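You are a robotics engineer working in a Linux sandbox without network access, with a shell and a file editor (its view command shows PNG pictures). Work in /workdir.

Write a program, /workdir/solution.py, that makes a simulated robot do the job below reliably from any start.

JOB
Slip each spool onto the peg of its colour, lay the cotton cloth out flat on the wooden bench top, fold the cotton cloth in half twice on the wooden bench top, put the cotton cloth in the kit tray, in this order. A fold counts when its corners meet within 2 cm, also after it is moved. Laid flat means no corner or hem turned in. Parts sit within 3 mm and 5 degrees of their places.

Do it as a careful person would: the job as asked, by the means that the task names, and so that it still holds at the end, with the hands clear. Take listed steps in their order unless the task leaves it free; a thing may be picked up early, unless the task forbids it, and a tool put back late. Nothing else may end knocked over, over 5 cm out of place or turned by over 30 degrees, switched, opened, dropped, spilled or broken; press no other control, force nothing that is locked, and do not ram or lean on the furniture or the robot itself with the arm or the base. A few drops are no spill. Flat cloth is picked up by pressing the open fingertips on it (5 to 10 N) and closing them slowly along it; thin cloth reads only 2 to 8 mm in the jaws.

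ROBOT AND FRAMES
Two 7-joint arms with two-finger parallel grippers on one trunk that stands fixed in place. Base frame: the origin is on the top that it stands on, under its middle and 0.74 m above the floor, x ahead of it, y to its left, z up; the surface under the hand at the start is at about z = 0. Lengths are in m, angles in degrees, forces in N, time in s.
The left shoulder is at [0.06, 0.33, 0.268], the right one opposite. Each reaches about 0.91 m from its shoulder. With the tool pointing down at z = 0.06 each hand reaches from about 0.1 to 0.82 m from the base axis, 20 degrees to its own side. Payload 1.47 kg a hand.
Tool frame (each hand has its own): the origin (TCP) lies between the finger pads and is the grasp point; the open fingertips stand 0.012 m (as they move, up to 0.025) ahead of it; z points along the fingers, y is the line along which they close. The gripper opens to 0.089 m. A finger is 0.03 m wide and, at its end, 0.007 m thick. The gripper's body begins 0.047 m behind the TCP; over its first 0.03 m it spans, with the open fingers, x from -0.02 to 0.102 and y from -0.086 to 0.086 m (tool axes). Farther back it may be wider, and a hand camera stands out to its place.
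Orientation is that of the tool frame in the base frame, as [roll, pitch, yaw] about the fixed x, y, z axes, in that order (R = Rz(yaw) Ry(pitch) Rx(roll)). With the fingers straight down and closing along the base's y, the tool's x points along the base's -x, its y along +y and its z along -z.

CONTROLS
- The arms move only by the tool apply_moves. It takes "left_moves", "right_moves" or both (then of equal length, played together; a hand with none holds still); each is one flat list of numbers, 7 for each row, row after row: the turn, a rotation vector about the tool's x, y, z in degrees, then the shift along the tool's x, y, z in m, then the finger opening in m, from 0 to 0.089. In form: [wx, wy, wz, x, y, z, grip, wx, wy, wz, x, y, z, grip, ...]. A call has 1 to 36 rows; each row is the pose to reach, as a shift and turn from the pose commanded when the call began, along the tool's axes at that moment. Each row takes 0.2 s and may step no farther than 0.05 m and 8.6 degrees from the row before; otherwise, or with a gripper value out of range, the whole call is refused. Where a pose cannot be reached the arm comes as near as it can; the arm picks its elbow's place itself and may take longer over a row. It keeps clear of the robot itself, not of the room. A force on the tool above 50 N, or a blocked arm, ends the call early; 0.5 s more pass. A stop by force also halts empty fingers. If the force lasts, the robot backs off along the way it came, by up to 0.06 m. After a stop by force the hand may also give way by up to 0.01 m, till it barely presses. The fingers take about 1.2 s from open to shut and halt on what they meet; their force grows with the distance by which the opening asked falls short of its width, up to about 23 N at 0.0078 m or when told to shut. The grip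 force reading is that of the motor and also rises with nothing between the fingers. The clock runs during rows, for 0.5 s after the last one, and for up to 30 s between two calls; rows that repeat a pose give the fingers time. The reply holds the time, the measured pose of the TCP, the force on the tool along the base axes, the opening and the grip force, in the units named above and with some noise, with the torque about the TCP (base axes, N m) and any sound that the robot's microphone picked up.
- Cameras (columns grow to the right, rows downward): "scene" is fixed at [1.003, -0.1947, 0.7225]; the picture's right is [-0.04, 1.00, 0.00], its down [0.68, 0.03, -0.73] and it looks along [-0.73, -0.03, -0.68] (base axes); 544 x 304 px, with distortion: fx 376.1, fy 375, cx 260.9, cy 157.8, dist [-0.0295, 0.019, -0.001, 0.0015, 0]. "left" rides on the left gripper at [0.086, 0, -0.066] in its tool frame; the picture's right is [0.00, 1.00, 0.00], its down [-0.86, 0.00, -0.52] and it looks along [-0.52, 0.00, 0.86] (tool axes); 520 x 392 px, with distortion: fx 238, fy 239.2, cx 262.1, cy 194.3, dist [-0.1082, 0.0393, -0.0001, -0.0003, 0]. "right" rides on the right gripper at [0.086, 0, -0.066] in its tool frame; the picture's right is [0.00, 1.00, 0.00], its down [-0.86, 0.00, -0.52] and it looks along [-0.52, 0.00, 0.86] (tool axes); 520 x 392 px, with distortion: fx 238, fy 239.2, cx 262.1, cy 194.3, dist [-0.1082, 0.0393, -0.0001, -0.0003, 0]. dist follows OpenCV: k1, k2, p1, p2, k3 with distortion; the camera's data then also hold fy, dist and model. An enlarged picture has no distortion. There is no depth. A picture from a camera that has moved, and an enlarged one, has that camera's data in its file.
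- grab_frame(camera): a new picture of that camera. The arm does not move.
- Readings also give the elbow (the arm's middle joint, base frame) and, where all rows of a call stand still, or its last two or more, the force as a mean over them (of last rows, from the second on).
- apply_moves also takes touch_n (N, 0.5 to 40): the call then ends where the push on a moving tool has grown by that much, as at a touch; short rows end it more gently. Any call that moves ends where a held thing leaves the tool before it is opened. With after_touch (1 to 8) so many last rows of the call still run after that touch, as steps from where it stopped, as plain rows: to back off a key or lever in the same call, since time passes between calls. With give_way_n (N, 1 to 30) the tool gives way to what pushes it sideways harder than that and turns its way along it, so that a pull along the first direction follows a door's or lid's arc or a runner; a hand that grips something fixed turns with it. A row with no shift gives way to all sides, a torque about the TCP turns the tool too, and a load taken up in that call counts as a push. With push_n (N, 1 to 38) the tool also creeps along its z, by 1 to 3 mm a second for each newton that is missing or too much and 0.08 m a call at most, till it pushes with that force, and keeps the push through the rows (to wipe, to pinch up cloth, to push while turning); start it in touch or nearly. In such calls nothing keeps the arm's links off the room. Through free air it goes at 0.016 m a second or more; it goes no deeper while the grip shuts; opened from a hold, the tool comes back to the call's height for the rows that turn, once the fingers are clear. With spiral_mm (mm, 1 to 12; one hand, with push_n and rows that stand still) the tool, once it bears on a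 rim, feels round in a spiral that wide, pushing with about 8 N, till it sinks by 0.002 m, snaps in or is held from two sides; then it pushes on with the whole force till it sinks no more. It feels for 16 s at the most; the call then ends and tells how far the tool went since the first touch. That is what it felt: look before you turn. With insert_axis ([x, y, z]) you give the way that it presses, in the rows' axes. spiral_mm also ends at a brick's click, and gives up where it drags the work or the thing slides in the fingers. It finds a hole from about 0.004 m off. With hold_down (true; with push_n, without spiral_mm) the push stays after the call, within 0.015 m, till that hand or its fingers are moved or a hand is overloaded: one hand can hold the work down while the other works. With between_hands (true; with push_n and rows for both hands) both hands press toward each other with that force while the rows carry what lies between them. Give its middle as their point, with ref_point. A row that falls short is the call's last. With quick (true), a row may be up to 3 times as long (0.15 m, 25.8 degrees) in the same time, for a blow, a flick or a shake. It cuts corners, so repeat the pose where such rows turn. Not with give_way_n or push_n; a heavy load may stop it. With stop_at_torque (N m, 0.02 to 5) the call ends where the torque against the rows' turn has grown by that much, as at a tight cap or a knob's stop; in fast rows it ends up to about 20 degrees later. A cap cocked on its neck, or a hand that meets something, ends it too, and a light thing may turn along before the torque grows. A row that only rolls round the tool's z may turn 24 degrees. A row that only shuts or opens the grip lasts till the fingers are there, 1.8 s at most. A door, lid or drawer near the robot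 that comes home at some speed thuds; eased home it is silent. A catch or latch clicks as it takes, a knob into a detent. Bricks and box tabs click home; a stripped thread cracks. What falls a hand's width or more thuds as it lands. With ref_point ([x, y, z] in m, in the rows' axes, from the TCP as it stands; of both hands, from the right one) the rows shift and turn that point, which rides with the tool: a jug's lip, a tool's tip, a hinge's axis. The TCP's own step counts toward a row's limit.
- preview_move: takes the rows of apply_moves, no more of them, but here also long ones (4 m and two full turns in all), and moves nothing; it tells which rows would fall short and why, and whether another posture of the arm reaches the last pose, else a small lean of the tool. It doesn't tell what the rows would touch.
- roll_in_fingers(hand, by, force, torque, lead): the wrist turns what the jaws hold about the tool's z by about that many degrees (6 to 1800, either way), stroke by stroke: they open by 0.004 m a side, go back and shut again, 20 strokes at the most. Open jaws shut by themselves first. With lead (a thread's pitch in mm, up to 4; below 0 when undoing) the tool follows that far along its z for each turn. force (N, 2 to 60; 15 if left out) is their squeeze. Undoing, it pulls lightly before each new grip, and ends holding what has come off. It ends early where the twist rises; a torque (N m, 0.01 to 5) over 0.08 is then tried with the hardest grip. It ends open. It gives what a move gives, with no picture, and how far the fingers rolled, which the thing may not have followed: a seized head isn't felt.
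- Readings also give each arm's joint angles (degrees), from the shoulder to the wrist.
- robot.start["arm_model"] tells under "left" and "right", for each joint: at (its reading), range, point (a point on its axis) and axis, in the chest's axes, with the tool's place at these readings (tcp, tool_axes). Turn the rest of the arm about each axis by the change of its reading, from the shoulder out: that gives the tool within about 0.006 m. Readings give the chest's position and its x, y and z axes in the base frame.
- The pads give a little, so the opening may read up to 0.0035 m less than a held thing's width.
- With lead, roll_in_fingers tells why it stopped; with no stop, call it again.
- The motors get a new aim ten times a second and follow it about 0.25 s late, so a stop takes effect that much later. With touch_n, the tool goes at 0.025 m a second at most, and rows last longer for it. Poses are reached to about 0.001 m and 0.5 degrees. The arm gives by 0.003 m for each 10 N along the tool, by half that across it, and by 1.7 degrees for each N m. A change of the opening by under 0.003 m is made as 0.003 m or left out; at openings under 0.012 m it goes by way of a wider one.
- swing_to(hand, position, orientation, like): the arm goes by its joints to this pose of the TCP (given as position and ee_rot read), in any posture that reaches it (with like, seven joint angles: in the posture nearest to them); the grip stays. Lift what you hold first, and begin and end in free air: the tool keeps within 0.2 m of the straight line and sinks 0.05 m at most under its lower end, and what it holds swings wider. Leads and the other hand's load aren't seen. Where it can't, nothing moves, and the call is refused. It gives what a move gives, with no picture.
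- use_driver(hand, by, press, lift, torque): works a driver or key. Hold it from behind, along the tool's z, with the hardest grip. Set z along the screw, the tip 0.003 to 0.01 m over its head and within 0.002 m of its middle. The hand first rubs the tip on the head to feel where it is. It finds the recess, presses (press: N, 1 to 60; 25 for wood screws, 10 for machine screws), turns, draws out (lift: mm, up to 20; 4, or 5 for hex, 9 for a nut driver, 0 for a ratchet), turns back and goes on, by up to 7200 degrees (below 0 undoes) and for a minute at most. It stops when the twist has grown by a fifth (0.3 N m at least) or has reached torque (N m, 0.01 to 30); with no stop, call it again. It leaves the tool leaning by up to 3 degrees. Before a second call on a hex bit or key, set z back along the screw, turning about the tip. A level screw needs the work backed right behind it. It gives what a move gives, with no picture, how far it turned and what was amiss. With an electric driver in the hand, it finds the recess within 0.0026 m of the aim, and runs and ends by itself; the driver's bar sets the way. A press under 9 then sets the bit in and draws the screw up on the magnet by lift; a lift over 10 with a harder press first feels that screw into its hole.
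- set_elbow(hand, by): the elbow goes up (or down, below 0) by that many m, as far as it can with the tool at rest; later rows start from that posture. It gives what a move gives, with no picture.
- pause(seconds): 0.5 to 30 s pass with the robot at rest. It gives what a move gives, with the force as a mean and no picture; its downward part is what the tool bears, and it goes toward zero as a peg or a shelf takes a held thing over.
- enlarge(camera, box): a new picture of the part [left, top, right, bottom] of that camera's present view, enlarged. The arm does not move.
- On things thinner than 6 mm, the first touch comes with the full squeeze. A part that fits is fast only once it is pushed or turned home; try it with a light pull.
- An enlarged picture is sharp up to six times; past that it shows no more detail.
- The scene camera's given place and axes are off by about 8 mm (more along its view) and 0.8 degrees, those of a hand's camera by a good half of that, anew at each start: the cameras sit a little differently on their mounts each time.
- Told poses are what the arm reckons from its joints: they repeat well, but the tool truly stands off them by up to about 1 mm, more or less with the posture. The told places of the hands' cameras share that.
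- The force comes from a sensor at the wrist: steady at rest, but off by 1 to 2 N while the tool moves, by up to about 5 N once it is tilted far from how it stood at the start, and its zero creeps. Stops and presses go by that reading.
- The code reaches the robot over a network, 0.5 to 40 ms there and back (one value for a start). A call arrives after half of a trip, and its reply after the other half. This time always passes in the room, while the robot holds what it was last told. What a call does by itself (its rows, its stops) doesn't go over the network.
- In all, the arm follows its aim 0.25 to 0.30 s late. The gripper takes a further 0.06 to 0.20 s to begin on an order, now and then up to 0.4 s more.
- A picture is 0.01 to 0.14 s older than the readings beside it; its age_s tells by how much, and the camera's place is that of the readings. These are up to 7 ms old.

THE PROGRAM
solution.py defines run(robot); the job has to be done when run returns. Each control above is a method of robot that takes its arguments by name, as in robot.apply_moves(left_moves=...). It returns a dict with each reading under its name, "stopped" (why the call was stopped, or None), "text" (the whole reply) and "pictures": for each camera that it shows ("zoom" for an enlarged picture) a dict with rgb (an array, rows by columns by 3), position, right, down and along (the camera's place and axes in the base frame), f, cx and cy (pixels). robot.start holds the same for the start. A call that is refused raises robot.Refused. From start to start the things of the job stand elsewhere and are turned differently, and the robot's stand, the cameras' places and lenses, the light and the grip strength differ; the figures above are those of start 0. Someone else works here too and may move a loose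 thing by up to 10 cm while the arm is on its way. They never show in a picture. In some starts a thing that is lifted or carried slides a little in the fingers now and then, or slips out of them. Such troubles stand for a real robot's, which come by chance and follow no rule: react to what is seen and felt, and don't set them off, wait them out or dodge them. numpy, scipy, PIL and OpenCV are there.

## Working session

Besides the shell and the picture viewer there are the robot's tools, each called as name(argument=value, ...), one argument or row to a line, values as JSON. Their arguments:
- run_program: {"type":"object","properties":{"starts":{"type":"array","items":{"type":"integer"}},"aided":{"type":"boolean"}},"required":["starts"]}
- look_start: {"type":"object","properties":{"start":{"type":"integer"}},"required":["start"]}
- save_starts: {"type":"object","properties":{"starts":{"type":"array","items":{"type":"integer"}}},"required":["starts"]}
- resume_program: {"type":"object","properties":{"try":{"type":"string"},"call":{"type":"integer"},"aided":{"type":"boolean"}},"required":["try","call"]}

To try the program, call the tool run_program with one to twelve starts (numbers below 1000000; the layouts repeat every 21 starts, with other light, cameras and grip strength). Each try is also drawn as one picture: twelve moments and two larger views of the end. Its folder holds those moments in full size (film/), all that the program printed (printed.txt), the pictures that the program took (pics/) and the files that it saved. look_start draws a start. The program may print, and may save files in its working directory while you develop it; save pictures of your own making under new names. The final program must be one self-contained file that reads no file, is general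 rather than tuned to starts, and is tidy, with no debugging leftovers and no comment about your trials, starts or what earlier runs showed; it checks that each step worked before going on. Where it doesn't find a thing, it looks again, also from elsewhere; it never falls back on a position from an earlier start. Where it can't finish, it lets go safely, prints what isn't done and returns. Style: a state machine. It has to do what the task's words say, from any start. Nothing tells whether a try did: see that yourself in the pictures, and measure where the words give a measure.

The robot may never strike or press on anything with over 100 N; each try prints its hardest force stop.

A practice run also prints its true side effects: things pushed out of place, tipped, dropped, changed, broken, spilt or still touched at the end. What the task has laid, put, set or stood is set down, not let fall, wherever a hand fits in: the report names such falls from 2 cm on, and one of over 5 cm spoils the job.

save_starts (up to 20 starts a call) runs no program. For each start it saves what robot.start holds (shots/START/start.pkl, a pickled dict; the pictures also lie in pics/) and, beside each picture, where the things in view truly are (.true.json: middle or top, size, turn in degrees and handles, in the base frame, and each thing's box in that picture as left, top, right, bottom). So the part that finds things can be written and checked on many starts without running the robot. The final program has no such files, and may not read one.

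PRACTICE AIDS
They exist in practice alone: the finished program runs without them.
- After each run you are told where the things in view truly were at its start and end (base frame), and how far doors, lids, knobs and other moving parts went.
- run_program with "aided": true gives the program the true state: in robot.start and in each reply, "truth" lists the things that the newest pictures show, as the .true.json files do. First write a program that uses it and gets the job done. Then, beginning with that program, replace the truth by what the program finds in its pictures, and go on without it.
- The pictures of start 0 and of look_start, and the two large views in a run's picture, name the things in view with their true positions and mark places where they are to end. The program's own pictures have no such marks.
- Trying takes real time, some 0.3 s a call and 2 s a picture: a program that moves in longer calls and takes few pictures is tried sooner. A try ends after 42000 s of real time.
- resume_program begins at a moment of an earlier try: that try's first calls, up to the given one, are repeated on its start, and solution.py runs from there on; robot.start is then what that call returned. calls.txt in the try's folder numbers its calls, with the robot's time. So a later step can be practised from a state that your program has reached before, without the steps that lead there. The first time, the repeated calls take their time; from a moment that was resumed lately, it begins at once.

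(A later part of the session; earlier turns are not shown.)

```bash
cd /workdir; cat src/a_arms.py; cat /tmp/x3.py; cat /tmp/x.py; cat dev/build.sh
```

```text
"""Spools onto their pegs; cloth laid flat, folded twice and put in the kit tray."""
import collections
import contextlib
import copy
import itertools

import cv2
import numpy as np
from scipy import ndimage, optimize, spatial
from scipy.spatial.transform import Rotation

HANDS = ('left', 'right')
SIDE = {'left': 1, 'right': -1}
OTHER = {'left': 'right', 'right': 'left'}
OPEN = 0.089
DOWN = np.diag([-1.0, 1.0, -1.0])


# ---------------------------------------------------------------- small geometry

def unit(v):
    v = np.asarray(v, float)
    return v / max(np.linalg.norm(v), 1e-12)


def perp(v):
    return np.array([-v[1], v[0]])


def bearing(v):
    return float(np.degrees(np.arctan2(v[1], v[0])))


def towards(angle):
    return np.array([np.cos(np.radians(angle)), np.sin(np.radians(angle))])


def wrap(angle):
    return (angle + 180.0) % 360.0 - 180.0


def dist(a, b):
    return float(np.linalg.norm(np.asarray(a) - np.asarray(b)))


def turn_between(a, b):
    return float(np.degrees(np.arccos(np.clip((np.trace(a.T @ b) - 1) / 2, -1, 1))))


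def tool_axes(yaw, lean_x=0.0, lean_y=0.0):
    """Fingers down, the hand camera looking towards `yaw`; then the fingers lean towards x and y."""
    lean, turn = Rotation.from_rotvec([[lean_y, -lean_x, 0], [0, 0, yaw]], degrees=True).as_matrix()
    return lean @ turn @ DOWN


def finger_reach(grip):
    """How far the fingertips stand ahead of the TCP at this opening."""
    return 0.0245 - 0.0125 * np.clip((grip - 0.035) / 0.054, 0, 1) ** 1.6


def fingertips(pose):
    """From the TCP to the middle between the fingertips, at the height of their lowest edge."""
    rot = tool_axes(*pose[3:6])
    return finger_reach(pose[6]) * rot[:, 2] - [0, 0, 0.012 * abs(rot[2, 0]) + (pose[6] / 2 + 0.006) * abs(rot[2, 1])]


def at_height(way, z, **more):
    return dict(way, tip=[*way['tip'][:2], z], **more)


class Trouble(Exception):
    """A step did not go as planned; the state machine looks again and decides anew."""


# ---------------------------------------------------------------- the arms

class Arm:
    """Kinematics of one arm, and its shape as a set of balls."""
    LINKS = [.065, .065, .07, .055, .055, .055, .065, .06, .05, .05, .05, .055, .05, .06, .056, .056]
    BODY = np.array([[0, 0, -.19, .048], [0, .04, -.165, .028], [0, .018, -.135, .04], [0, -.018, -.135, .04], [0, .022, -.09, .034],
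                     [0, -.022, -.09, .034], [-.028, 0, -.11, .034], [.093, 0, -.073, .025], [.06, 0, -.1, .022]])
    FINGERS = np.array([[i * x, j * y, z, r] for i in (1, -1) for j in (1, -1)
                        for x, y, z, r in ((.009, .003, -.006, .009), (.008, .008, -.02, .012), (.004, .014, -.038, .016), (.001, .02, -.06, .022))])
    RADII = np.r_[LINKS, BODY[:, 3], FINGERS[:, 3]]
    HAND, PALM = slice(16, None), slice(16, 25)
    LENGTH = 0.247
    WRIST_BEND = -8, 124

    def __init__(self, hand, model, chest):
        self.hand = hand
        self.at = np.array(model['at'])
        self.low, self.high = np.array(model['range']).T
        self.axis = np.array([unit(a) for a in model['axis']])
        self.point = np.array(model['point']) + chest
        self.tcp = np.array(model['tcp']) + chest
        self.tool = Rotation.from_matrix(np.array(model['tool_axes']).T).as_matrix()
        self.base = self.point[0, :2]

    def forward(self, q):
        turns = Rotation.from_rotvec(self.axis * (q - self.at)[:, None], degrees=True).as_matrix()
        rot, shift, points, axes = np.eye(3), np.zeros(3), [], []
        for turn, axis, point in zip(turns, self.axis, self.point):
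            points.append(rot @ point + shift)
            axes.append(rot @ axis)
            shift = shift + rot @ (point - turn @ point)
            rot = rot @ turn
        return np.array(points), np.array(axes), rot @ self.tcp + shift, rot @ self.tool

    def inverse(self, q, position, rot, steps=12, free=1.0):
        """The joints that reach the pose with the least motion from q, or None. `free` is zero for joints that are to stay."""
        q = np.array(q, float)
        for _ in range(steps):
            points, axes, here, now = self.forward(q)
            error = np.r_[position - here, 0.3 * Rotation.from_matrix(rot @ now.T).as_rotvec()]
            if np.linalg.norm(error) < 5e-4:
                return q
            jac = np.vstack([np.cross(axes, position - points).T, 0.3 * axes.T]) * free
            step = np.degrees(jac.T @ np.linalg.solve(jac @ jac.T + 1e-5 * np.eye(6), error))
            q += step * min(1.0, 20 / np.abs(step).max())
        return None

    def excess(self, q, margin=True):
        """How far each joint is outside its range; with a margin, outside the range in which it moves easily."""
        low, high = self.low + 4 * margin, self.high - 4 * margin
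        if margin:
            low[5], high[5] = self.WRIST_BEND
        return np.maximum(low - q, q - high)

    def balls(self, q, grip):
        points, axes, tcp, rot = self.forward(q)
        shoulder, upper, elbow, wrist = points[0], points[2], points[3], points[4]
        bend = wrist + axes[4] * ((elbow - wrist) @ axes[4])
        top = tcp + rot[:, 2] * ((wrist - tcp) @ rot[:, 2])
        links = [shoulder * [1, 1, 0.2], shoulder * [1, 1, 0.6], shoulder,
                 0.67 * shoulder + 0.33 * upper, 0.33 * shoulder + 0.67 * upper, upper, elbow, bend,
                 0.75 * bend + 0.25 * wrist, 0.5 * (bend + wrist), 0.25 * bend + 0.75 * wrist, wrist, top,
                 elbow + 0.09 * SIDE[self.hand] * axes[3], shoulder + 0.042 * axes[1], shoulder - 0.042 * axes[1]]
        fingers = self.FINGERS[:, :3] + np.sign(self.FINGERS[:, :3]) * [0, grip / 2, 0] + [0, 0, finger_reach(grip)]
        hand = np.vstack([self.BODY[:, :3] * [1, SIDE[self.hand], 1], fingers])
        return np.vstack([links, tcp + hand @ rot.T])

    def azimuth(self, position):
        return bearing(position[:2] - self.base)

    def ease(self, pose, recline):
        """Leans the tool so that the arm is not stretched out, nor its upper part reclined by more than this."""
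        pose = pose.copy()
        for _ in range(30):
            along = tool_axes(*pose[3:6])[:, 2]
            top = pose[:3] - self.LENGTH * along - self.point[0]
            out = unit(top[:2])
            wrist = np.array([np.linalg.norm(top[:2]), top[2]]) - 0.076 * unit([-along[2], along[:2] @ out])
            span = np.linalg.norm(wrist)
            opening = np.arccos(np.clip((span ** 2 - 0.0347) / (0.5954 * span), -1, 1))
            back = np.degrees(np.arctan2(wrist[1], wrist[0]) + opening) - 79.8
            if span > 0.632:
                pose[4:6] += 2 * out
            elif back > recline or span < 0.146:
                pose[4:6] -= 2 * out
            else:
                break
        return pose


class Rig:
    """Moves the two arms through waypoints, after playing each path through on the arm model.

    A pose is [x, y, z, yaw, lean_x, lean_y, opening]. A waypoint is a dict of what changes:
    p (place), tip (place of the fingertips), z, by (shift), yaw, lean, grip; rows and step slow it down; ease lets the tool lean.
    """
    REAR_LIMIT = -0.175
    RACK_FRONT = 0.08
    ELBOW_SWAY = 0.14
    SWING_HEIGHT = 0.16
    POLE = np.array([[0.0, 0.0, z, r] for z, r in [(.04, .06), (.1, .06)] + [(z, .03) for z in np.arange(.15, .9, .04)]])

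    def __init__(self, robot):
        self.robot = robot
        self.now = robot.start
        chest = np.array(self.now['chest position'])
        self.arm = {h: Arm(h, self.now['arm_model'][h], chest) for h in HANDS}
        self.grip = {h: min(self.width(h), OPEN) for h in HANDS}
        self.front, self.right_edge = 0.75, -0.47
        self.things = self.POLE
        self.barred = []

    def call(self, control, **arguments):
        try:
            reply = getattr(self.robot, control)(**arguments)
        except self.robot.Refused as refusal:
            raise Trouble(f'{control} was refused: {refusal}')
        if 'left_position' in reply:
            self.now = reply
        return reply

    def position(self, hand):
        return np.array(self.now[hand + '_position'], float)

    def axes(self, hand):
        return Rotation.from_euler('xyz', self.now[hand + '_ee_rot'], degrees=True).as_matrix()

    def joints(self, hand):
        return np.array(self.now[hand + '_joint angles'], float)

    def width(self, hand):
        return self.now[hand + '_width']

    def borne(self, hand):
        """The upward force on the tool."""
        return self.now[hand + '_force'][2]

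    def empty(self, hand):
        """Whether the fingers are shut on nothing."""
        return self.grip[hand] < 0.004 and self.width(hand) < 0.001

    def pose(self, hand):
        rot = self.axes(hand)
        lean = unit(rot[:2, 2]) * np.degrees(np.arccos(np.clip(-rot[2, 2], -1, 1)))
        upright = DOWN @ tool_axes(0, *lean).T @ rot @ DOWN
        return np.array([*self.position(hand), bearing(upright[:, 0]), *lean, self.grip[hand]])

    def state(self):
        return {h: (self.pose(h), self.joints(h)) for h in HANDS}

    def _next_pose(self, hand, pose, way, recline):
        arm, goal = self.arm[hand], pose.copy()
        aim = np.add(way.get('p', way.get('tip', goal[:3])), way.get('by', 0.0))
        aim[2] = way.get('z', aim[2])
        goal[4:6] = way.get('lean', goal[4:6])
        goal[6] = way.get('grip', goal[6])
        goal[3] += wrap(way.get('yaw', goal[3]) - goal[3])
        for _ in range(2 if way.get('ease') else 0):
            goal[:3] = aim - ('tip' in way) * fingertips(goal)
            goal = arm.ease(goal, recline)
        goal[:3] = aim - ('tip' in way) * fingertips(goal)
        return goal

    def pose_at(self, hand, way, recline=29):
        """The pose at a waypoint, whatever the pose before it."""
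        return self._next_pose(hand, np.r_[self.pose(hand)[:4], 0, 0, self.grip[hand]], way, recline)

    def gap(self, balls):
        """How far the arms are from each other, from the bench and what stands on it, from the wall and rack behind, and from swaying out."""
        radii = Arm.RADII
        apart = spatial.distance.cdist(balls['left'], balls['right']) - radii[:, None] - radii - 0.012
        apart[Arm.HAND, Arm.HAND] += 0.012
        gaps = [apart.min()]
        beside = np.maximum(balls['right'][:, :2] - [self.RACK_FRONT, self.right_edge - 0.015], 0)
        gaps.append((np.linalg.norm(beside, axis=1) - radii).min())
        for own in balls.values():
            gaps.append((own[:, 0] - radii).min() - self.REAR_LIMIT)
            gaps.append((np.linalg.norm(np.maximum(own[Arm.PALM, ::2] - [self.front, 0], 0), axis=1) - radii[Arm.PALM]).min())
            gaps.append(self.ELBOW_SWAY - abs((own[5, :2] - own[2, :2]) @ perp(unit(own[11, :2] - own[2, :2]))))
            gaps.append((spatial.distance.cdist(own, self.things[:, :3]) - radii[:, None] - self.things[:, 3]).min())
            gaps.append((np.linalg.norm(own[Arm.HAND, None] - own[:3], axis=2) - radii[Arm.HAND, None] - radii[:3]).min() + 0.015)
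        return min(gaps)

    @contextlib.contextmanager
    def minding(self, balls):
        """For a while, paths keep clear of these balls too."""
        before, self.things = self.things, np.vstack([self.things, balls])
        try:
            yield
        finally:
            self.things = before

    def plan(self, ways, state=None, margin=True):
        """Rows for the hands and the state after them, or None if the path cannot be followed safely.

        Paths are chosen with a margin, so that small errors in the state do not bar them later.
        """
        ways = {h: [w] if isinstance(w, dict) else w for h, w in ways.items()}
        eased = any(way.get('ease') for own in ways.values() for way in own)
        for recline in (29, 21, 12) if eased else (29,):
            planned = self._play(ways, dict(state or self.state()), recline, margin)
            if planned:
                return planned
        return None

    def _play(self, ways, state, recline, margin, step=0.047, turn=7.7):
        balls = {h: self.arm[h].balls(state[h][1], state[h][0][6]) for h in HANDS}
        least = min(0.0, self.gap(balls) - 0.004) - (0 if margin else 0.008)
        slack = {h: np.maximum(self.arm[h].excess(state[h][1], margin) + 2, 0) for h in ways}
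        rows = {h: [] for h in ways}
        for index in range(max(map(len, ways.values()))):
            legs, count = {}, 1
            for hand, own in ways.items():
                way = own[index] if index < len(own) else {}
                pose = state[hand][0]
                change = self._next_pose(hand, pose, way, recline) - pose
                swept = 10 * turn_between(*(tool_axes(*(pose + t * change)[3:6]) for t in (0.45, 0.55)))
                count = max(count, way.get('rows', 1), int(np.ceil(swept / turn)),
                            int(np.ceil(np.linalg.norm(change[:3]) / way.get('step', step))))
                legs[hand] = pose, change
            for k in range(1, count + 1):
                for hand, (pose, change) in legs.items():
                    row = pose + change * k / count
                    rows[hand].append(row)
                    if k % 2 == 0 or k == count:
                        q = self.arm[hand].inverse(state[hand][1], row[:3], tool_axes(*row[3:6]))
                        if q is None or np.any(self.arm[hand].excess(q, margin) > slack[hand]):
                            return None
                        state[hand] = row, q
                        balls[hand] = self.arm[hand].balls(q, row[6])
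                if (k % 2 == 0 or k == count) and self.gap(balls) < least:
                    return None
        return rows, state

    def can(self, *stages, state=None):
        """The state after these stages of waypoints, or None."""
        state = state or self.state()
        for ways in stages:
            planned = self.plan(ways, state)
            if planned is None:
                return None
            state = planned[1]
        return state

    def move(self, ways, **options):
        """Follows the waypoints, going on if a thing reported lost is still held. Returns why the motion was stopped, or None."""
        planned = self.plan(ways) or self.plan(ways, margin=False)
        if planned is None:
            raise Trouble('no safe path')
        rows, alarms = {hand: np.array(own) for hand, own in planned[0].items()}, 0
        while any(map(len, rows.values())):
            stopped, done = self._send({hand: own[:36] for hand, own in rows.items()}, options), 36
            if stopped:
                alarms += 1
                if 'left the tool' not in stopped or alarms > 3 or any(map(self.empty, rows)):
                    return stopped
                done = sum(np.linalg.norm(own[:36, :3] - self.position(hand), axis=1) for hand, own in rows.items()).argmin()
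            rows = {hand: own[done:] for hand, own in rows.items()}
        return None

    def _send(self, rows, options):
        moves = {}
        for hand, own in rows.items():
            rot, here, flat = self.axes(hand), self.position(hand), []
            for row in own:
                flat += [*Rotation.from_matrix(rot.T @ tool_axes(*row[3:6])).as_rotvec(degrees=True),
                         *(rot.T @ (row[:3] - here)), np.clip(row[6], 0, OPEN)]
            moves[hand + '_moves'] = [round(float(x), 5) for x in flat]
        stopped = self.call('apply_moves', **moves, **options)['stopped']
        for hand, own in rows.items():
            self.grip[hand] = min(self.width(hand), OPEN) if stopped and own[-1][6] > 0.01 else own[-1][6]
        if not stopped and 'push_n' not in options and any(dist(self.position(hand), own[-1][:3]) > 0.015 for hand, own in rows.items()):
            return 'the arm fell short'
        return stopped

    def go(self, ways, **options):
        stopped = self.move(ways, **options)
        if stopped:
            raise Trouble(stopped)

    def open(self, hands, grip):
        self._send({hand: np.array([[*self.pose(hand)[:6], grip]] * 2) for hand in hands}, {})

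    def posture(self, hand, pose):
        """Joints for the pose with the elbow up, or None."""
        arm = self.arm[hand]
        wrist = pose[:3] - Arm.LENGTH * tool_axes(*pose[3:6])[:, 2]
        azimuth = arm.azimuth(wrist)
        q = [-SIDE[hand] * azimuth, -15, 0, 125, 0, 65, 0]
        for share in np.linspace(1, 0, 1 + int(np.linalg.norm(pose[4:6]) / 25), endpoint=False)[::-1]:
            rot = tool_axes(azimuth + 180, *(share * pose[4:6]))
            q = arm.inverse(q, wrist + Arm.LENGTH * rot[:, 2], rot, steps=25, free=np.arange(7) != 2)
            if q is None:
                return None
        q[6] = wrap(q[6] + SIDE[hand] * (pose[3] - azimuth - 180))
        return q if np.all(arm.excess(q) < 0) else None

    def gap_in(self, state):
        return self.gap({h: self.arm[h].balls(q, pose[6]) for h, (pose, q) in state.items()})

    def stance(self, ways, spare=0.0):
        """The state with the hands at these waypoints and the elbows up, or None if that is not safe."""
        for recline in (29, 21, 12) if any(way.get('ease') for way in ways.values()) else (29,):
            state = self.state()
            for hand, way in ways.items():
                pose = self.pose_at(hand, way, recline)
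                state[hand] = pose, self.posture(hand, pose)
            if all(q is not None for _, q in state.values()) and self.gap_in(state) >= spare:
                return state
        return None

    def _swung(self, swings, state):
        """The state after these swings, given as (hand, pose, joints), or None if one of them is not safe."""
        state = dict(state)
        least = min(0.0, self.gap_in(state) - 0.004)
        for hand, pose, last in swings:
            if any(hand == other and np.abs(last - q).max() < 4 for other, q in self.barred):
                return None
            first = state[hand][1]
            for share in np.linspace(0.1, 1, 10):
                state[hand] = pose, first + share * (last - first)
                if self.gap_in(state) < least:
                    return None
        return state

    def swing(self, hand, pose, q):
        """Returns whether the robot found a way there; where it did not, it is not asked again."""
        orientation = Rotation.from_matrix(tool_axes(*pose[3:6])).as_euler('xyz', degrees=True)
        try:
            reply = self.call('swing_to', hand=hand, position=pose[:3].tolist(), orientation=orientation.tolist(), like=q.tolist())
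        except Trouble:
            self.barred.append((hand, q))
            return False
        if reply['stopped']:
            raise Trouble(reply['stopped'])
        return True

    def _lifts(self, hands, z):
        """Stages that take those of the hands up that are lower than z, and the state after them."""
        stages, state = [], self.state()
        for hand in hands:
            if state[hand][0][2] < z - 0.01:
                outward = 0.04 * towards(self.arm[hand].azimuth(state[hand][0]))
                for more in ({}, dict(lean=(0, 0)), dict(by=[*-outward, 0]), dict(by=[*outward, 0])):
                    stage = {hand: dict(z=z, ease=True, **more)}
                    after = self.can(stage, state=state)
                    if after:
                        stages, state = stages + [stage], after
                        break
        return stages, state

    def rise(self, hands, z):
        """Lifts low hands. One that is stopped on its way up draws back towards its own side."""
        for stage in self._lifts(hands, z)[0]:
            stopped = self.move(stage)
            if stopped:
                self.move({hand: dict(by=[0, 0.07 * SIDE[hand], 0.01]) for hand in stage})
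                raise Trouble(stopped)

    def reach(self, ways, *stages):
        """Takes empty hands through free air to these waypoints, elbows up, if the stages can follow. Returns whether it did."""
        goal = self.stance(ways)
        if not goal or not self.can(*stages, state=goal):
            return False
        final = {h: dict(p=goal[h][0][:3], yaw=goal[h][0][3], lean=goal[h][0][4:6], grip=goal[h][0][6]) for h in ways}
        after = self.can(final)
        if not (after and all(np.abs(after[h][1] - goal[h][1]).max() < 14 for h in ways) and self.can(*stages, state=after)):
            route = self._route(final, stages)
            if route is None:
                return False
            self.rise(final, self.SWING_HEIGHT)
            if not all(self.swing(*swing) for swing in route):
                return self.reach(ways, *stages)
        final = {h: way for h, way in final.items() if dist(self.position(h), way['p']) > 0.003 or abs(self.grip[h] - way['grip']) > 0.002
                 or turn_between(self.axes(h), tool_axes(way['yaw'], *way['lean'])) > 2}
        if final:
            self.go(final)
        return True

    def _route(self, final, stages):
        """Swings that end near these waypoints, if need be by way of a roomy pose in front of the arm, or None."""
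        state = self._lifts(final, self.SWING_HEIGHT)[1]
        roomy = {h: np.array([0.52, 0.33 * SIDE[h], 0.28, 180, 0, 0, self.grip[h]]) for h in final}
        for back in (0.0, 0.06, -0.06):
            near = self.stance({h: dict(way, by=[*(-back * towards(self.arm[h].azimuth(way['p']))), 0], z=max(way['p'][2], self.SWING_HEIGHT),
                                        ease=way['p'][2] < self.SWING_HEIGHT) for h, way in final.items()})
            if not near or not self.can(final, *stages, state=near):
                continue
            moving = [h for h in final if np.abs(state[h][1] - near[h][1]).max() > 3]
            moving.sort(key=lambda h: -dist(near[h][0][:2], self.arm[OTHER[h]].base))
            for count, order in itertools.product(range(len(moving) + 1), itertools.permutations(moving)):
                for detour in itertools.permutations(moving, count):
                    route = [(h, roomy[h], self.posture(h, roomy[h])) for h in detour] + [(h, *near[h]) for h in order]
                    if self._swung(route, state):
                        return route
        return None
MAX_REAL = 4200
if START < 21:
    STOP_AT = ('feel_edge',); Job.LIMITS['mount_spools'] = 24
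    _rng = np.random.default_rng(START); Dev.drops = 0
    _slip = Spools.slip_on
    def _slip2(self, peg, tilt):
        if Dev.drops < 3 and _rng.random() < 0.6 and type(self.rig.robot).__name__ != 'Fake':
            Dev.drops += 1; t = self.place.tray
            self.rig.go({self.hand: self.way(peg + _rng.uniform(-0.025, 0.025) * t.along + _rng.uniform(-0.008, 0.025) * t.across, self.CARRY - 0.004, tilt)})
            self.rig.move({self.hand: dict(grip=0.056, rows=6)}); log('DROPPED on purpose'); raise Trouble('test')
        return _slip(self, peg, tilt)
    Spools.slip_on = _slip2
MAX_REAL = 4200
#!/bin/bash
# build.sh        -> dev/try.py (with hooks) ; build.sh dev -> solution.py with hooks ; build.sh final -> solution.py without
cd /workdir; cat src/*.py dev/hooks.py $2 > dev/try.py
[ "$1" = dev ] && cp dev/try.py solution.py
[ "$1" = final ] && cat src/*.py > solution.py
true
```

```bash
cd /workdir; cat src/c_kit.py src/e_bench.py src/i_job.py
```

```text
# ---------------------------------------------------------------- finding the tray and the spools

COLOURS = {'purple': (0.11, 0.72), 'green': (-0.62, -0.12), 'yellow': (0.01, -0.61), 'red': (0.62, 0.08)}
CREAM = (-0.1, 0.02)
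TRAY_FLOOR, LYING, SPOOL_TOP = 0.006, 0.026, 0.048
PEG_PITCH = 0.06


def fit_circle(chart, inner, centre, radius, slack):
    """The middle of a circle of about this radius within which `inner` is high."""
    rays = np.array([towards(a) for a in range(0, 360, 6)])
    for reach in (slack, slack / 2):
        radii = radius + np.linspace(-reach, reach, 41)
        fall = -np.gradient(chart.read(inner, centre + rays[:, None] * radii[:, None]), axis=1)
        edge, terms = radii[fall.argmax(1)], np.c_[rays, np.ones(len(rays))]
        weight = sharp = np.clip(fall.max(1), 1e-6, np.median(fall.max(1)) + 1e-6)
        for _ in range(8):
            fit = np.linalg.lstsq(terms * weight[:, None], edge * weight, rcond=None)[0]
            weight = sharp / np.hypot(1, (terms @ fit - edge) / 0.0003)
        centre, radius = centre + fit[:2], fit[2]
    return centre


def find_spools(view, centre, half, z=SPOOL_TOP):
    """Upright spools with their top at this height: an even ring, cream or overexposed, round a dark hole."""
    chart = Chart(centre, half, float(np.clip(half / 200, 0.0004, 0.0012)))
    rgb, inside = view.sample(chart.points, z)
    light = np.log(blur(rgb, 0.7).min(-1))
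    ring = chart.ring_mean(light, 0.0075, 0.0135)
    rough = np.sqrt(np.maximum(chart.ring_mean(light ** 2, 0.0075, 0.0135) - ring ** 2, 0))
    colour = chart.ring_mean(rgb, 0.0075, 0.0135)
    cream = ((off_tint(colour, CREAM) < 0.15) | ((colour * view.wood).min(-1) > 215)) & (chart.ring_mean(inside, 0, 0.0135) > 0.99)
    score = np.minimum(ring - chart.ring_mean(light, 0, 0.004), 0.9) - 3 * rough
    return [fit_circle(chart, -blur(np.exp(light), 1), point, 0.005, 0.0025) for point in chart.peaks(score * cream, 0.15, 0.02)]


def find_discs(view, centre, half):
    """The coloured discs at the feet of empty pegs, as (place, colour)."""
    chart = Chart(centre, half, float(np.clip(half / 150, 0.0005, 0.0015)))
    rgb = blur(view.sample(chart.points, TRAY_FLOOR + 0.001)[0], 1)
    found = []
    for colour, wanted in COLOURS.items():
        match = off_tint(rgb, wanted) < 0.3
        score = chart.ring_mean(match, 0, 0.018) - chart.ring_mean(match, 0.024, 0.03)
        for point in chart.peaks(score, 0.72, 0.03):
            found.append((fit_circle(chart, tint(rgb) @ unit(wanted), point, 0.021, 0.004), colour))
    return found


def twine_colour(view, spot):
    """The colour on the side of an upright spool that faces the camera, or None."""
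    facing = bearing(view.position[:2] - spot)
    around = np.array([[spot + 0.014 * towards(facing + a) for a in range(-50, 51, 5)]] * 12)
    rgb = view.sample(around, np.linspace(TRAY_FLOOR + 0.006, SPOOL_TOP - 0.01, 12)[:, None])[0]
    shares = {colour: np.mean(off_tint(rgb, wanted) < 0.33) for colour, wanted in COLOURS.items()}
    colour = max(shares, key=shares.get)
    return colour if shares[colour] > 0.3 else None


def find_toppled(view, centre, half, tray):
    """Spools that lie on their sides, as (middle, likelier heading of the axis).

    Each is a square of twine between two cream flanges. The disc of its colour and upright spools count neither for nor against it.
    """
    chart = Chart(centre, half, float(np.clip(half / 100, 0.0006, 0.002)))
    rgb = blur(view.sample(chart.points, LYING)[0], 1)
    cream = off_tint(rgb, CREAM) < np.minimum(off_tint(rgb, (0, 0)), 0.15)
    axes, found = range(0, 180, 6), []
    flanges = np.array([chart.band_mean(cream, axis, 0.0175, 0.021, 0.012) for axis in axes])
    for colour in tray.empty():
        disc_seen = tray.pegs[colour] + (view.position[:2] - tray.pegs[colour]) * (LYING - TRAY_FLOOR) / view.position[2]
        apart = np.min([np.linalg.norm(chart.points - other, axis=-1) for other in [disc_seen, *tray.loose]], axis=0)
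        twine = np.where(off_tint(rgb, COLOURS[colour]) < 0.33, apart > 0.023, -1.0)
        score = np.array([chart.band_mean(twine, axis, 0, 0.0165, 0.0155) for axis in axes]) + 0.2 * flanges
        turn, row, column = np.unravel_index(score.argmax(), score.shape)
        if score.max() > 0.3:
            found.append((chart.points[row, column], axes[turn]))
    return found


class Tray:
    """The kit tray, placed by its row of pegs. `across` points from the pegs to the large compartment."""

    def __init__(self, pegs, colours, across):
        self.pegs, self.colours = dict(zip(colours, pegs)), colours
        self.along = unit(pegs[-1] - pegs[0])
        self.across = perp(self.along) * np.sign(perp(self.along) @ across)
        self.row = np.mean(pegs, axis=0)
        self.centre = self.row + 0.1275 * self.across
        self.bay = self.row + 0.159 * self.across
        self.filled, self.loose, self.toppled = [], [], []

    def empty(self):
        return [colour for colour in self.colours if colour not in self.filled]

    def distance(self, points):
        """How far these points are outside the tray."""
        local = np.abs((np.asarray(points) - self.centre) @ np.array([self.along, self.across]).T)
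        return np.linalg.norm(np.maximum(local - [0.131, 0.161], 0), axis=-1)

    def holds(self, points, half=0.138):
        """Whether all of these points are in the large compartment, or within `half` of its middle."""
        return np.abs((points - self.bay) @ np.array([self.along, self.across]).T).max() < half

    def cramped(self):
        """Where spools are off their pegs without room for the fingers all round."""
        spots = self.loose + self.toppled
        return [spot for spot in spots if not self.holds(spot, 0.085) or sum(dist(spot, other) < 0.05 for other in spots) > 1]

    def rim_balls(self):
        """The rim, as rows of place and radius."""
        corners = self.centre + np.array([[1, 1], [-1, 1], [-1, -1], [1, -1]]) * [0.128, 0.158] @ [self.along, self.across]
        rim = np.vstack([np.linspace(a, b, 30, endpoint=False) for a, b in zip(corners, np.roll(corners, 1, axis=0))])
        return [[*point, 0.014, 0.008] for point in rim]

    def spool_balls(self, colours):
        """The pegs, with spools on those of these colours."""
        pegs = [[*peg, z, 0.004] for peg in self.pegs.values() for z in (0.02, 0.03, 0.04, 0.05)]
        return pegs + [[*self.pegs[colour], 0.036, 0.02] for colour in colours]


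def find_tray(view, centre, half, before=None):
    """The tray with its filled pegs and loose spools, or None. `before` tells the colours of pegs that are covered."""
    spools = find_spools(view, centre, half)
    marks = [(point, colour) for point, colour in find_discs(view, centre, half) if all(dist(point, s) > 0.012 for s in spools)]
    marks += [(point, None) for point in spools if before]
    best, most = None, 1.97 if before else 2.5
    for ((a, _), (b, _)), (i, j) in itertools.product(itertools.permutations(marks, 2), itertools.combinations(range(4), 2)):
        if abs(dist(a, b) - (j - i) * PEG_PITCH) > 0.01:
            continue
        slots = a + np.outer(np.arange(4) - i, (b - a) / (j - i))
        hits = {k: mark for k, slot in enumerate(slots) for mark in marks if dist(mark[0], slot) < 0.007}
        colours = before.colours if before else [colour for _, colour in hits.values()]
        if len(set(colours)) < 4 or any(colour not in (None, colours[k]) for k, (_, colour) in hits.items()):
            continue
        step, first = np.polyfit(list(hits), [point for point, _ in hits.values()], 1)
        pegs = first + np.outer(np.arange(4) - 1.5, unit(step) * PEG_PITCH) + 1.5 * step
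        loose = [s for s in spools if np.linalg.norm(pegs - s, axis=1).min() > 0.007]
        if before:
            side = perp(step) * np.sign(perp(before.along) @ before.across)
            worth = len(hits) - dist(pegs, list(before.pegs.values()))
        else:
            side, worth = sum((s - first for s in loose), np.zeros(2)), len(hits) * bool(loose)
        if worth > most:
            best, most = Tray(pegs, colours, side), worth
            best.filled, best.loose = [colours[k] for k, (_, colour) in hits.items() if colour is None], loose
    return best


# ---------------------------------------------------------------- the workplace

class Workplace:
    """The bench, the tray and the cloth as last seen, and the ways to look at them."""
    SURVEY = [(0.45, 0.4, 0.28, -70, 0), (0.45, 0.28, 0.4, 0, 12), (0.48, 0.18, 0.28, 70, 0), (0.5, 0.16, 0.17, 40, 0)]

    def __init__(self, rig):
        self.rig, self.eyes = rig, Eyes(rig)
        self.tray = self.cloth_at = None
        self.dazzled = dict.fromkeys(HANDS, False)

    def tour(self, poses, aside=0.0):
        """Pictures from both hands at each of these mirrored poses. Poses that cannot be reached are tried again after the others."""
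        seen = {}
        for pose in poses * 2:
            x, y, z, turn, lean = pose
            ways = {h: dict(p=[x + aside, (y + aside) * SIDE[h], z], yaw=180 + turn * SIDE[h], lean=(lean, 0), grip=OPEN, ease=True) for h in HANDS}
            if pose not in seen and self.rig.reach(ways):
                seen[pose] = {hand: self.eyes.wide(hand) for hand in HANDS}
        return {hand: [views[hand] for views in seen.values()] for hand in HANDS}

    def survey(self, aside):
        """Finds the tray, the cloth and the edges of the bench, and how the hand cameras sit on their mounts."""
        views = self.tour(self.SURVEY, aside)
        self.tray = self._any_tray(views['left'] + views['right'])
        for hand in HANDS:
            chart = Chart([0.42, 0.3 * SIDE[hand]], [0.3, 0.55], 0.002)
            fix = calibrate(views[hand], chart, self.tray.distance(chart.points) > 0.03)
            if fix is None:
                raise Trouble(f'the {hand} camera sees too little bare wood')
            self.eyes.fix[hand] = fix
            self.dazzled[hand] = np.mean([view.picture['rgb'][..., 1] > 250 for view in views[hand]]) > 0.3
            views[hand] = [view.refixed(fix) for view in views[hand]]
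        self.rig.front, self.rig.right_edge = bench_edges(views, Chart([0.5, -0.3], [0.25, 0.7], 0.002))
        self.cloth_at = self._any_cloth(views['right'] + views['left'])

    def _any_tray(self, views):
        """The tray from these views, or else from a better look at where they show its coloured discs."""
        def better():
            discs = [point for view in views for point, _ in find_discs(view, view.middle(), 0.35)]
            for turn in (0, 35, -35) if discs else ():
                yield self.look(np.median(discs, axis=0), 0.3, turn=turn)

        for view in itertools.chain(sorted(views, key=lambda view: -view.position[2])[:4], better()):
            tray = find_tray(view, view.middle(), 0.35, self.tray)
            if tray:
                return tray
        raise Trouble('the tray is not in view')

    def _any_cloth(self, views):
        seen = []
        for view in views:
            with contextlib.suppress(Trouble):
                seen.append(Cloth(view, view.middle(), 0.5))
        if not seen:
            raise Trouble('the cloth is not in view')
        return max(seen, key=lambda cloth: cloth.area).centre

    def feel_front(self):
        """Finds the front edge of the bench exactly, by touching it lightly with shut fingers."""
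        rig = self.rig
        above = dict(tip=[rig.front + 0.04, -0.3, 0.06], yaw=180, lean=(6, 0), grip=0.0)
        down = {'right': at_height(above, -0.015, step=0.006)}
        if not self.alone('right', above, down):
            raise Trouble('the front edge is out of reach')
        if rig.move(down, touch_n=4):
            rig.front += 0.035
            raise Trouble('the bench reaches further than expected')
        touched = rig.move({'right': dict(by=[-0.05, 0, 0], step=0.004)}, touch_n=3)
        x, _, z = rig.position('right')
        rig.go({'right': [dict(by=[0.02, 0, 0]), dict(z=0.1)]})
        expected, rig.front = rig.front, x - z * np.tan(np.radians(6)) - 0.0185
        if not touched or abs(rig.front - expected) > 0.012:
            raise Trouble('the front edge is not where it was expected')

    def room(self, points):
        """How far these points are from the tray, the robot's feet and the right edge of the bench."""
        posts = [np.linalg.norm(points - post, axis=-1) - 0.075 for post in [arm.base for arm in self.rig.arm.values()] + [(0, 0)]]
        return np.min([points[..., 1] - self.rig.right_edge, self.tray.distance(points), *posts], axis=0)

    def lanes(self, depth, half, wanted=-0.06):
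        """Values of y at which the bench is free for `half` to each side and for `depth` from its front edge, the best first."""
        lane = Chart([self.rig.front - depth / 2, 0], [depth / 2, half], 0.01).points
        rooms = {y: self.room(lane + [0, y]).min() for y in np.arange(-0.6, 0.1, 0.015)}
        free = [y for y, room in rooms.items() if room > 0.004]
        if not free:
            raise Trouble('there is no room for the cloth on the bench')
        return sorted(free, key=lambda y: abs(y - wanted) + 2 * max(0.035 - rooms[y], 0))

    def strain(self, hand, point, near, far):
        """How far this point is outside the ring in which the hand works easily."""
        radius = dist(point, self.rig.arm[hand].base)
        return max(near - radius, 0) + max(radius - far, 0)

    def parked(self, hand, azimuth=5):
        heading = SIDE[hand] * azimuth
        return dict(p=[*(self.rig.arm[hand].base + 0.42 * towards(heading)), 0.27], yaw=heading + 180, grip=OPEN)

    def alone(self, hand, way, *stages):
        """Takes one hand to this waypoint and parks the other clear of it and of the stages after it. Returns whether it did."""
        return any(self.rig.reach({hand: way, OTHER[hand]: self.parked(OTHER[hand], azimuth)}, *stages) for azimuth in (5, 30, 55))

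    def look(self, centre, half, heading=None, turn=0, hand=None, grip=OPEN):
        """A picture from above of what lies within `half` of this place, square to `heading` if that is given.

        It is taken by the hand on that side, unless its camera is overexposed.
        """
        hands = [hand] if hand else sorted(HANDS if centre[1] > 0.05 else HANDS[::-1], key=self.dazzled.get)
        height = np.clip(half / 0.46, 0.25, 0.53)
        for hand, shift in itertools.product(hands, (0, 0.04, -0.04, 0.08, -0.08, 0.12, -0.12, 0.16, -0.16, 0.2, -0.2, 0.25, -0.25)):
            yaw = self.rig.arm[hand].azimuth(centre) + 180 + turn
            if heading is not None:
                yaw += (heading - yaw + 45) % 90 - 45
            lean = (np.degrees(np.arctan2(shift, height)) - 17) * towards(yaw)
            tcp = [*(centre - shift * towards(yaw)), height] - tool_axes(yaw, *lean) @ self.eyes.mount[hand].position
            if self.alone(hand, dict(p=tcp, yaw=yaw, lean=lean, grip=grip)):
                return self.eyes.close(hand, centre, half)
        raise Trouble('no place to look from')

    def see_tray(self, hand=None, grip=OPEN, wide=False):
        for half, turn in ((0.3 if wide else 0.2, 0), (0.3, 35), (0.3, -35)):
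            view = self.look(self.tray.centre, half, turn=turn, hand=hand, grip=grip)
            tray = find_tray(view, self.tray.centre, half + 0.05, self.tray)
            if tray:
                self.tray = tray
                return view
        raise Trouble('the tray is not in view')

    def see_spools(self, wide):
        """Looks for the tray and for the spools that are off their pegs; if it finds none of those, from elsewhere too."""
        view = self.see_tray(wide=wide)
        tray = self.tray
        tray.toppled = [spot for spot, _ in find_toppled(view, tray.centre, 0.3, tray)]
        tray.loose = sorted(tray.loose, key=lambda spot: dist(spot, tray.bay))[:len(tray.empty()) - len(tray.toppled)]
        if tray.empty() and not tray.loose and not tray.toppled:
            for view in sum(self.tour(self.SURVEY[:3]).values(), []):
                tray.toppled = tray.toppled or [spot for spot, _ in find_toppled(view, view.middle(), 0.35, tray)]
        return tray

    def mind_tray(self):
        """Keeps the hands clear of the tray and its spools, wherever the parked left hand now sees them."""
        view = self.eyes.wide('left')
        self.tray = find_tray(view, self.tray.centre, 0.3, self.tray) or self.tray
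        self.rig.things = np.vstack([Rig.POLE, self.tray.rim_balls(), self.tray.spool_balls(self.tray.colours)])

    def see_cloth(self, half=0.25, heading=None):
        """The cloth from above; where a part of it is out of sight, from elsewhere too."""
        seen = []
        for turn in (0, 0, 40, -40):
            try:
                seen.append(Cloth(self.look(self.cloth_at, half, heading, turn), self.cloth_at, half + 0.1))
            except Trouble:
                self.cloth_at, heading = self._any_cloth(sum(self.tour(self.SURVEY[:3]).values(), [])), None
                continue
            self.cloth_at, half, heading = seen[-1].centre, min(half + 0.06, 0.3), None
            if not seen[-1].cut.any():
                return seen[-1]
        if not seen:
            raise Trouble('the cloth is not in view')
        return max(seen, key=lambda cloth: cloth.area)


# ---------------------------------------------------------------- the state machine

class Job:
    """Each state is a method that returns the name of the next state; a step with the cloth returns nothing and is followed by 'inspect'."""
    LIMITS = dict(survey=3, mount_spools=16, feel_edge=6, inspect=160, spread=45, haul=40, smooth=16, fold_once=8, bring_out=24,
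                  fold_twice=8, turn_round=6, stow=6, finish=2)
    SHAPES = dict(spread=((0.34, 0.38), (0.342, 0.38), 0.014), flat=((0.342, 0.38), (0.342, 0.38), 0.009),
                  puckered=((0.338, 0.38), (0.342, 0.38), 0.014), strip=((0.165, 0.186), (0.34, 0.372), 0.02),
                  packet=((0.16, 0.19), (0.16, 0.192), 0.02), stowed=((0.13, 0.195), (0.155, 0.205), 0.025))
    FOLDED = 'strip', 'packet', 'stowed'
    PATIENCE = 8

    def __init__(self, robot):
        self.rig = Rig(robot)
        self.place = Workplace(self.rig)
        self.fingers = Fingers(self.rig, self.place)
        self.spreading, self.brink = (part(self.rig, self.place, self.fingers) for part in (Spreading, Brink))
        self.folding, self.stowing = (part(self.rig, self.place, self.fingers, self.brink) for part in (Folding, Stowing))
        self.visits = collections.Counter()
        self.cloth = self.corners = self.ends = None
        self.form, self.failures, self.steps = 'spread', 0, []
        self.done = dict.fromkeys(('spools on their pegs', 'cloth laid quite flat', 'cloth folded twice', 'cloth in the tray'), False)

    def survey(self):
        self.place.survey(aside=0.03 * (self.visits['survey'] - 1))
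        return 'mount_spools'

    def mount_spools(self):
        """A spool in a tight place is moved first; one that lies toppled in the open is stood up last."""
        tray = self.place.see_spools(wide=self.visits['mount_spools'] > 3)
        self.done['spools on their pegs'] = not tray.empty()
        if not tray.empty():
            return 'feel_edge'
        spools, cramped = Spools(self.rig, self.place), tray.cramped()
        if cramped:
            spools.lift_out(cramped[self.visits['mount_spools'] % len(cramped)])
        elif tray.loose:
            while tray.loose:
                spools.mount(tray.loose.pop(0))
        elif tray.toppled:
            spools.stand_up(tray.toppled[0])
        else:
            raise Trouble('a spool is not in view')
        return 'mount_spools'

    def feel_edge(self):
        self.place.feel_front()
        return 'inspect'

    def inspect(self):
        """Looks at the cloth, checks that it has the form that the step before was to give it, and picks the next step."""
        self.cloth = self.place.see_cloth(0.17 if self.form in ('packet', 'stowed') else 0.25, 0 if self.spreading.laid else None)
        self.place.mind_tray()
        tray, folded = self.place.tray, self.form in self.FOLDED
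        overhangs, inside = self.cloth.outline[:, 0].max() > self.rig.front - 0.003, tray.holds(self.cloth.outline)
        if self.form == 'packet' and tray.distance(self.cloth.centre) < 0.04:
            self.form = 'stowed'
        self.corners = self.cloth.rectangle(*self.SHAPES[self.form], droop=0.02 * (overhangs and folded))
        if self.corners is None or self.failures >= 3 or self.form == 'stowed' and not inside:
            if folded:
                self.spreading.expect_layers()
            self.form, self.corners = 'spread', None
        self.done.update({'cloth folded twice': self.form in ('packet', 'stowed'), 'cloth in the tray': inside})
        if self.form == 'stowed':
            return 'finish'
        return self.after_folding() if self.form in self.FOLDED else self.before_folding(overhangs)

    def before_folding(self, overhangs):
        self.done['cloth laid quite flat'] = self.cloth.rectangle(*self.SHAPES['flat']) is not None
        if overhangs and self.failures < 2 and self.steps[-2:] != ['haul'] * 2 and max(self.spreading.hauls(self.cloth).values()) > -0.03:
            return 'haul'
        return 'spread' if self.corners is None else 'smooth' if self.form == 'spread' else 'fold_once'

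    def after_folding(self):
        self.ends = self.brink.ends(self.corners, SIZE if self.form == 'strip' else SIZE / 2)
        if self.steps[-1] == 'fold_twice':
            return 'turn_round'
        if not self.brink.ready(*self.ends, tries=self.steps[-2:].count('bring_out')):
            return 'bring_out'
        return 'fold_twice' if self.form == 'strip' else 'stow'

    def spread(self):
        self.spreading.spread(self.cloth, skip=self.failures % 3)

    def haul(self):
        self.spreading.haul(self.cloth)

    def smooth(self):
        """A small pucker that outlasts many layings and smoothings is put up with."""
        self.spreading.smooth(self.corners, singly=self.failures > 0)
        self.form = 'flat' if self.visits['smooth'] <= 6 else 'puckered'

    def fold_once(self):
        self.folding.first(self.corners)
        self.form = 'strip'

    def bring_out(self):
        self.brink.bring(*self.ends)

    def fold_twice(self):
        self.folding.second(*self.ends)
        self.form = 'packet'

    def turn_round(self):
        self.stowing.turn_round(*self.ends)

    def stow(self):
        self.stowing.stow(self.ends[1])

    def finish(self):
        self.rig.reach({hand: self.place.parked(hand) for hand in HANDS})
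        return 'end'

    def recover(self, state):
        """Lets go of what is held, and returns the state to go on with."""
        early = state in ('survey', 'mount_spools', 'feel_edge')
        with contextlib.suppress(Trouble):
            if early:
                self.rig.rise(HANDS, 0.13)
            else:
                self.failures += 1
                self.fingers.let_go(self.spreading.home())
        return state if early or state == 'finish' else 'inspect'

    def run(self):
        state = 'survey'
        while self.visits[state] < self.LIMITS.get(state, 0) and self.failures < self.PATIENCE:
            self.visits[state] += 1
            try:
                following = getattr(self, state)()
                if following is None:
                    self.steps.append(state)
                    self.failures = 0
                state = following or 'inspect'
            except Trouble as trouble:
                print(f'{state}: {trouble}')
                state = self.recover(state)
        missing = [part for part, done in self.done.items() if not done]
        print('Not done: ' + ', '.join(missing) if missing else 'The job is done.')


def run(robot):
    Job(robot).run()
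```

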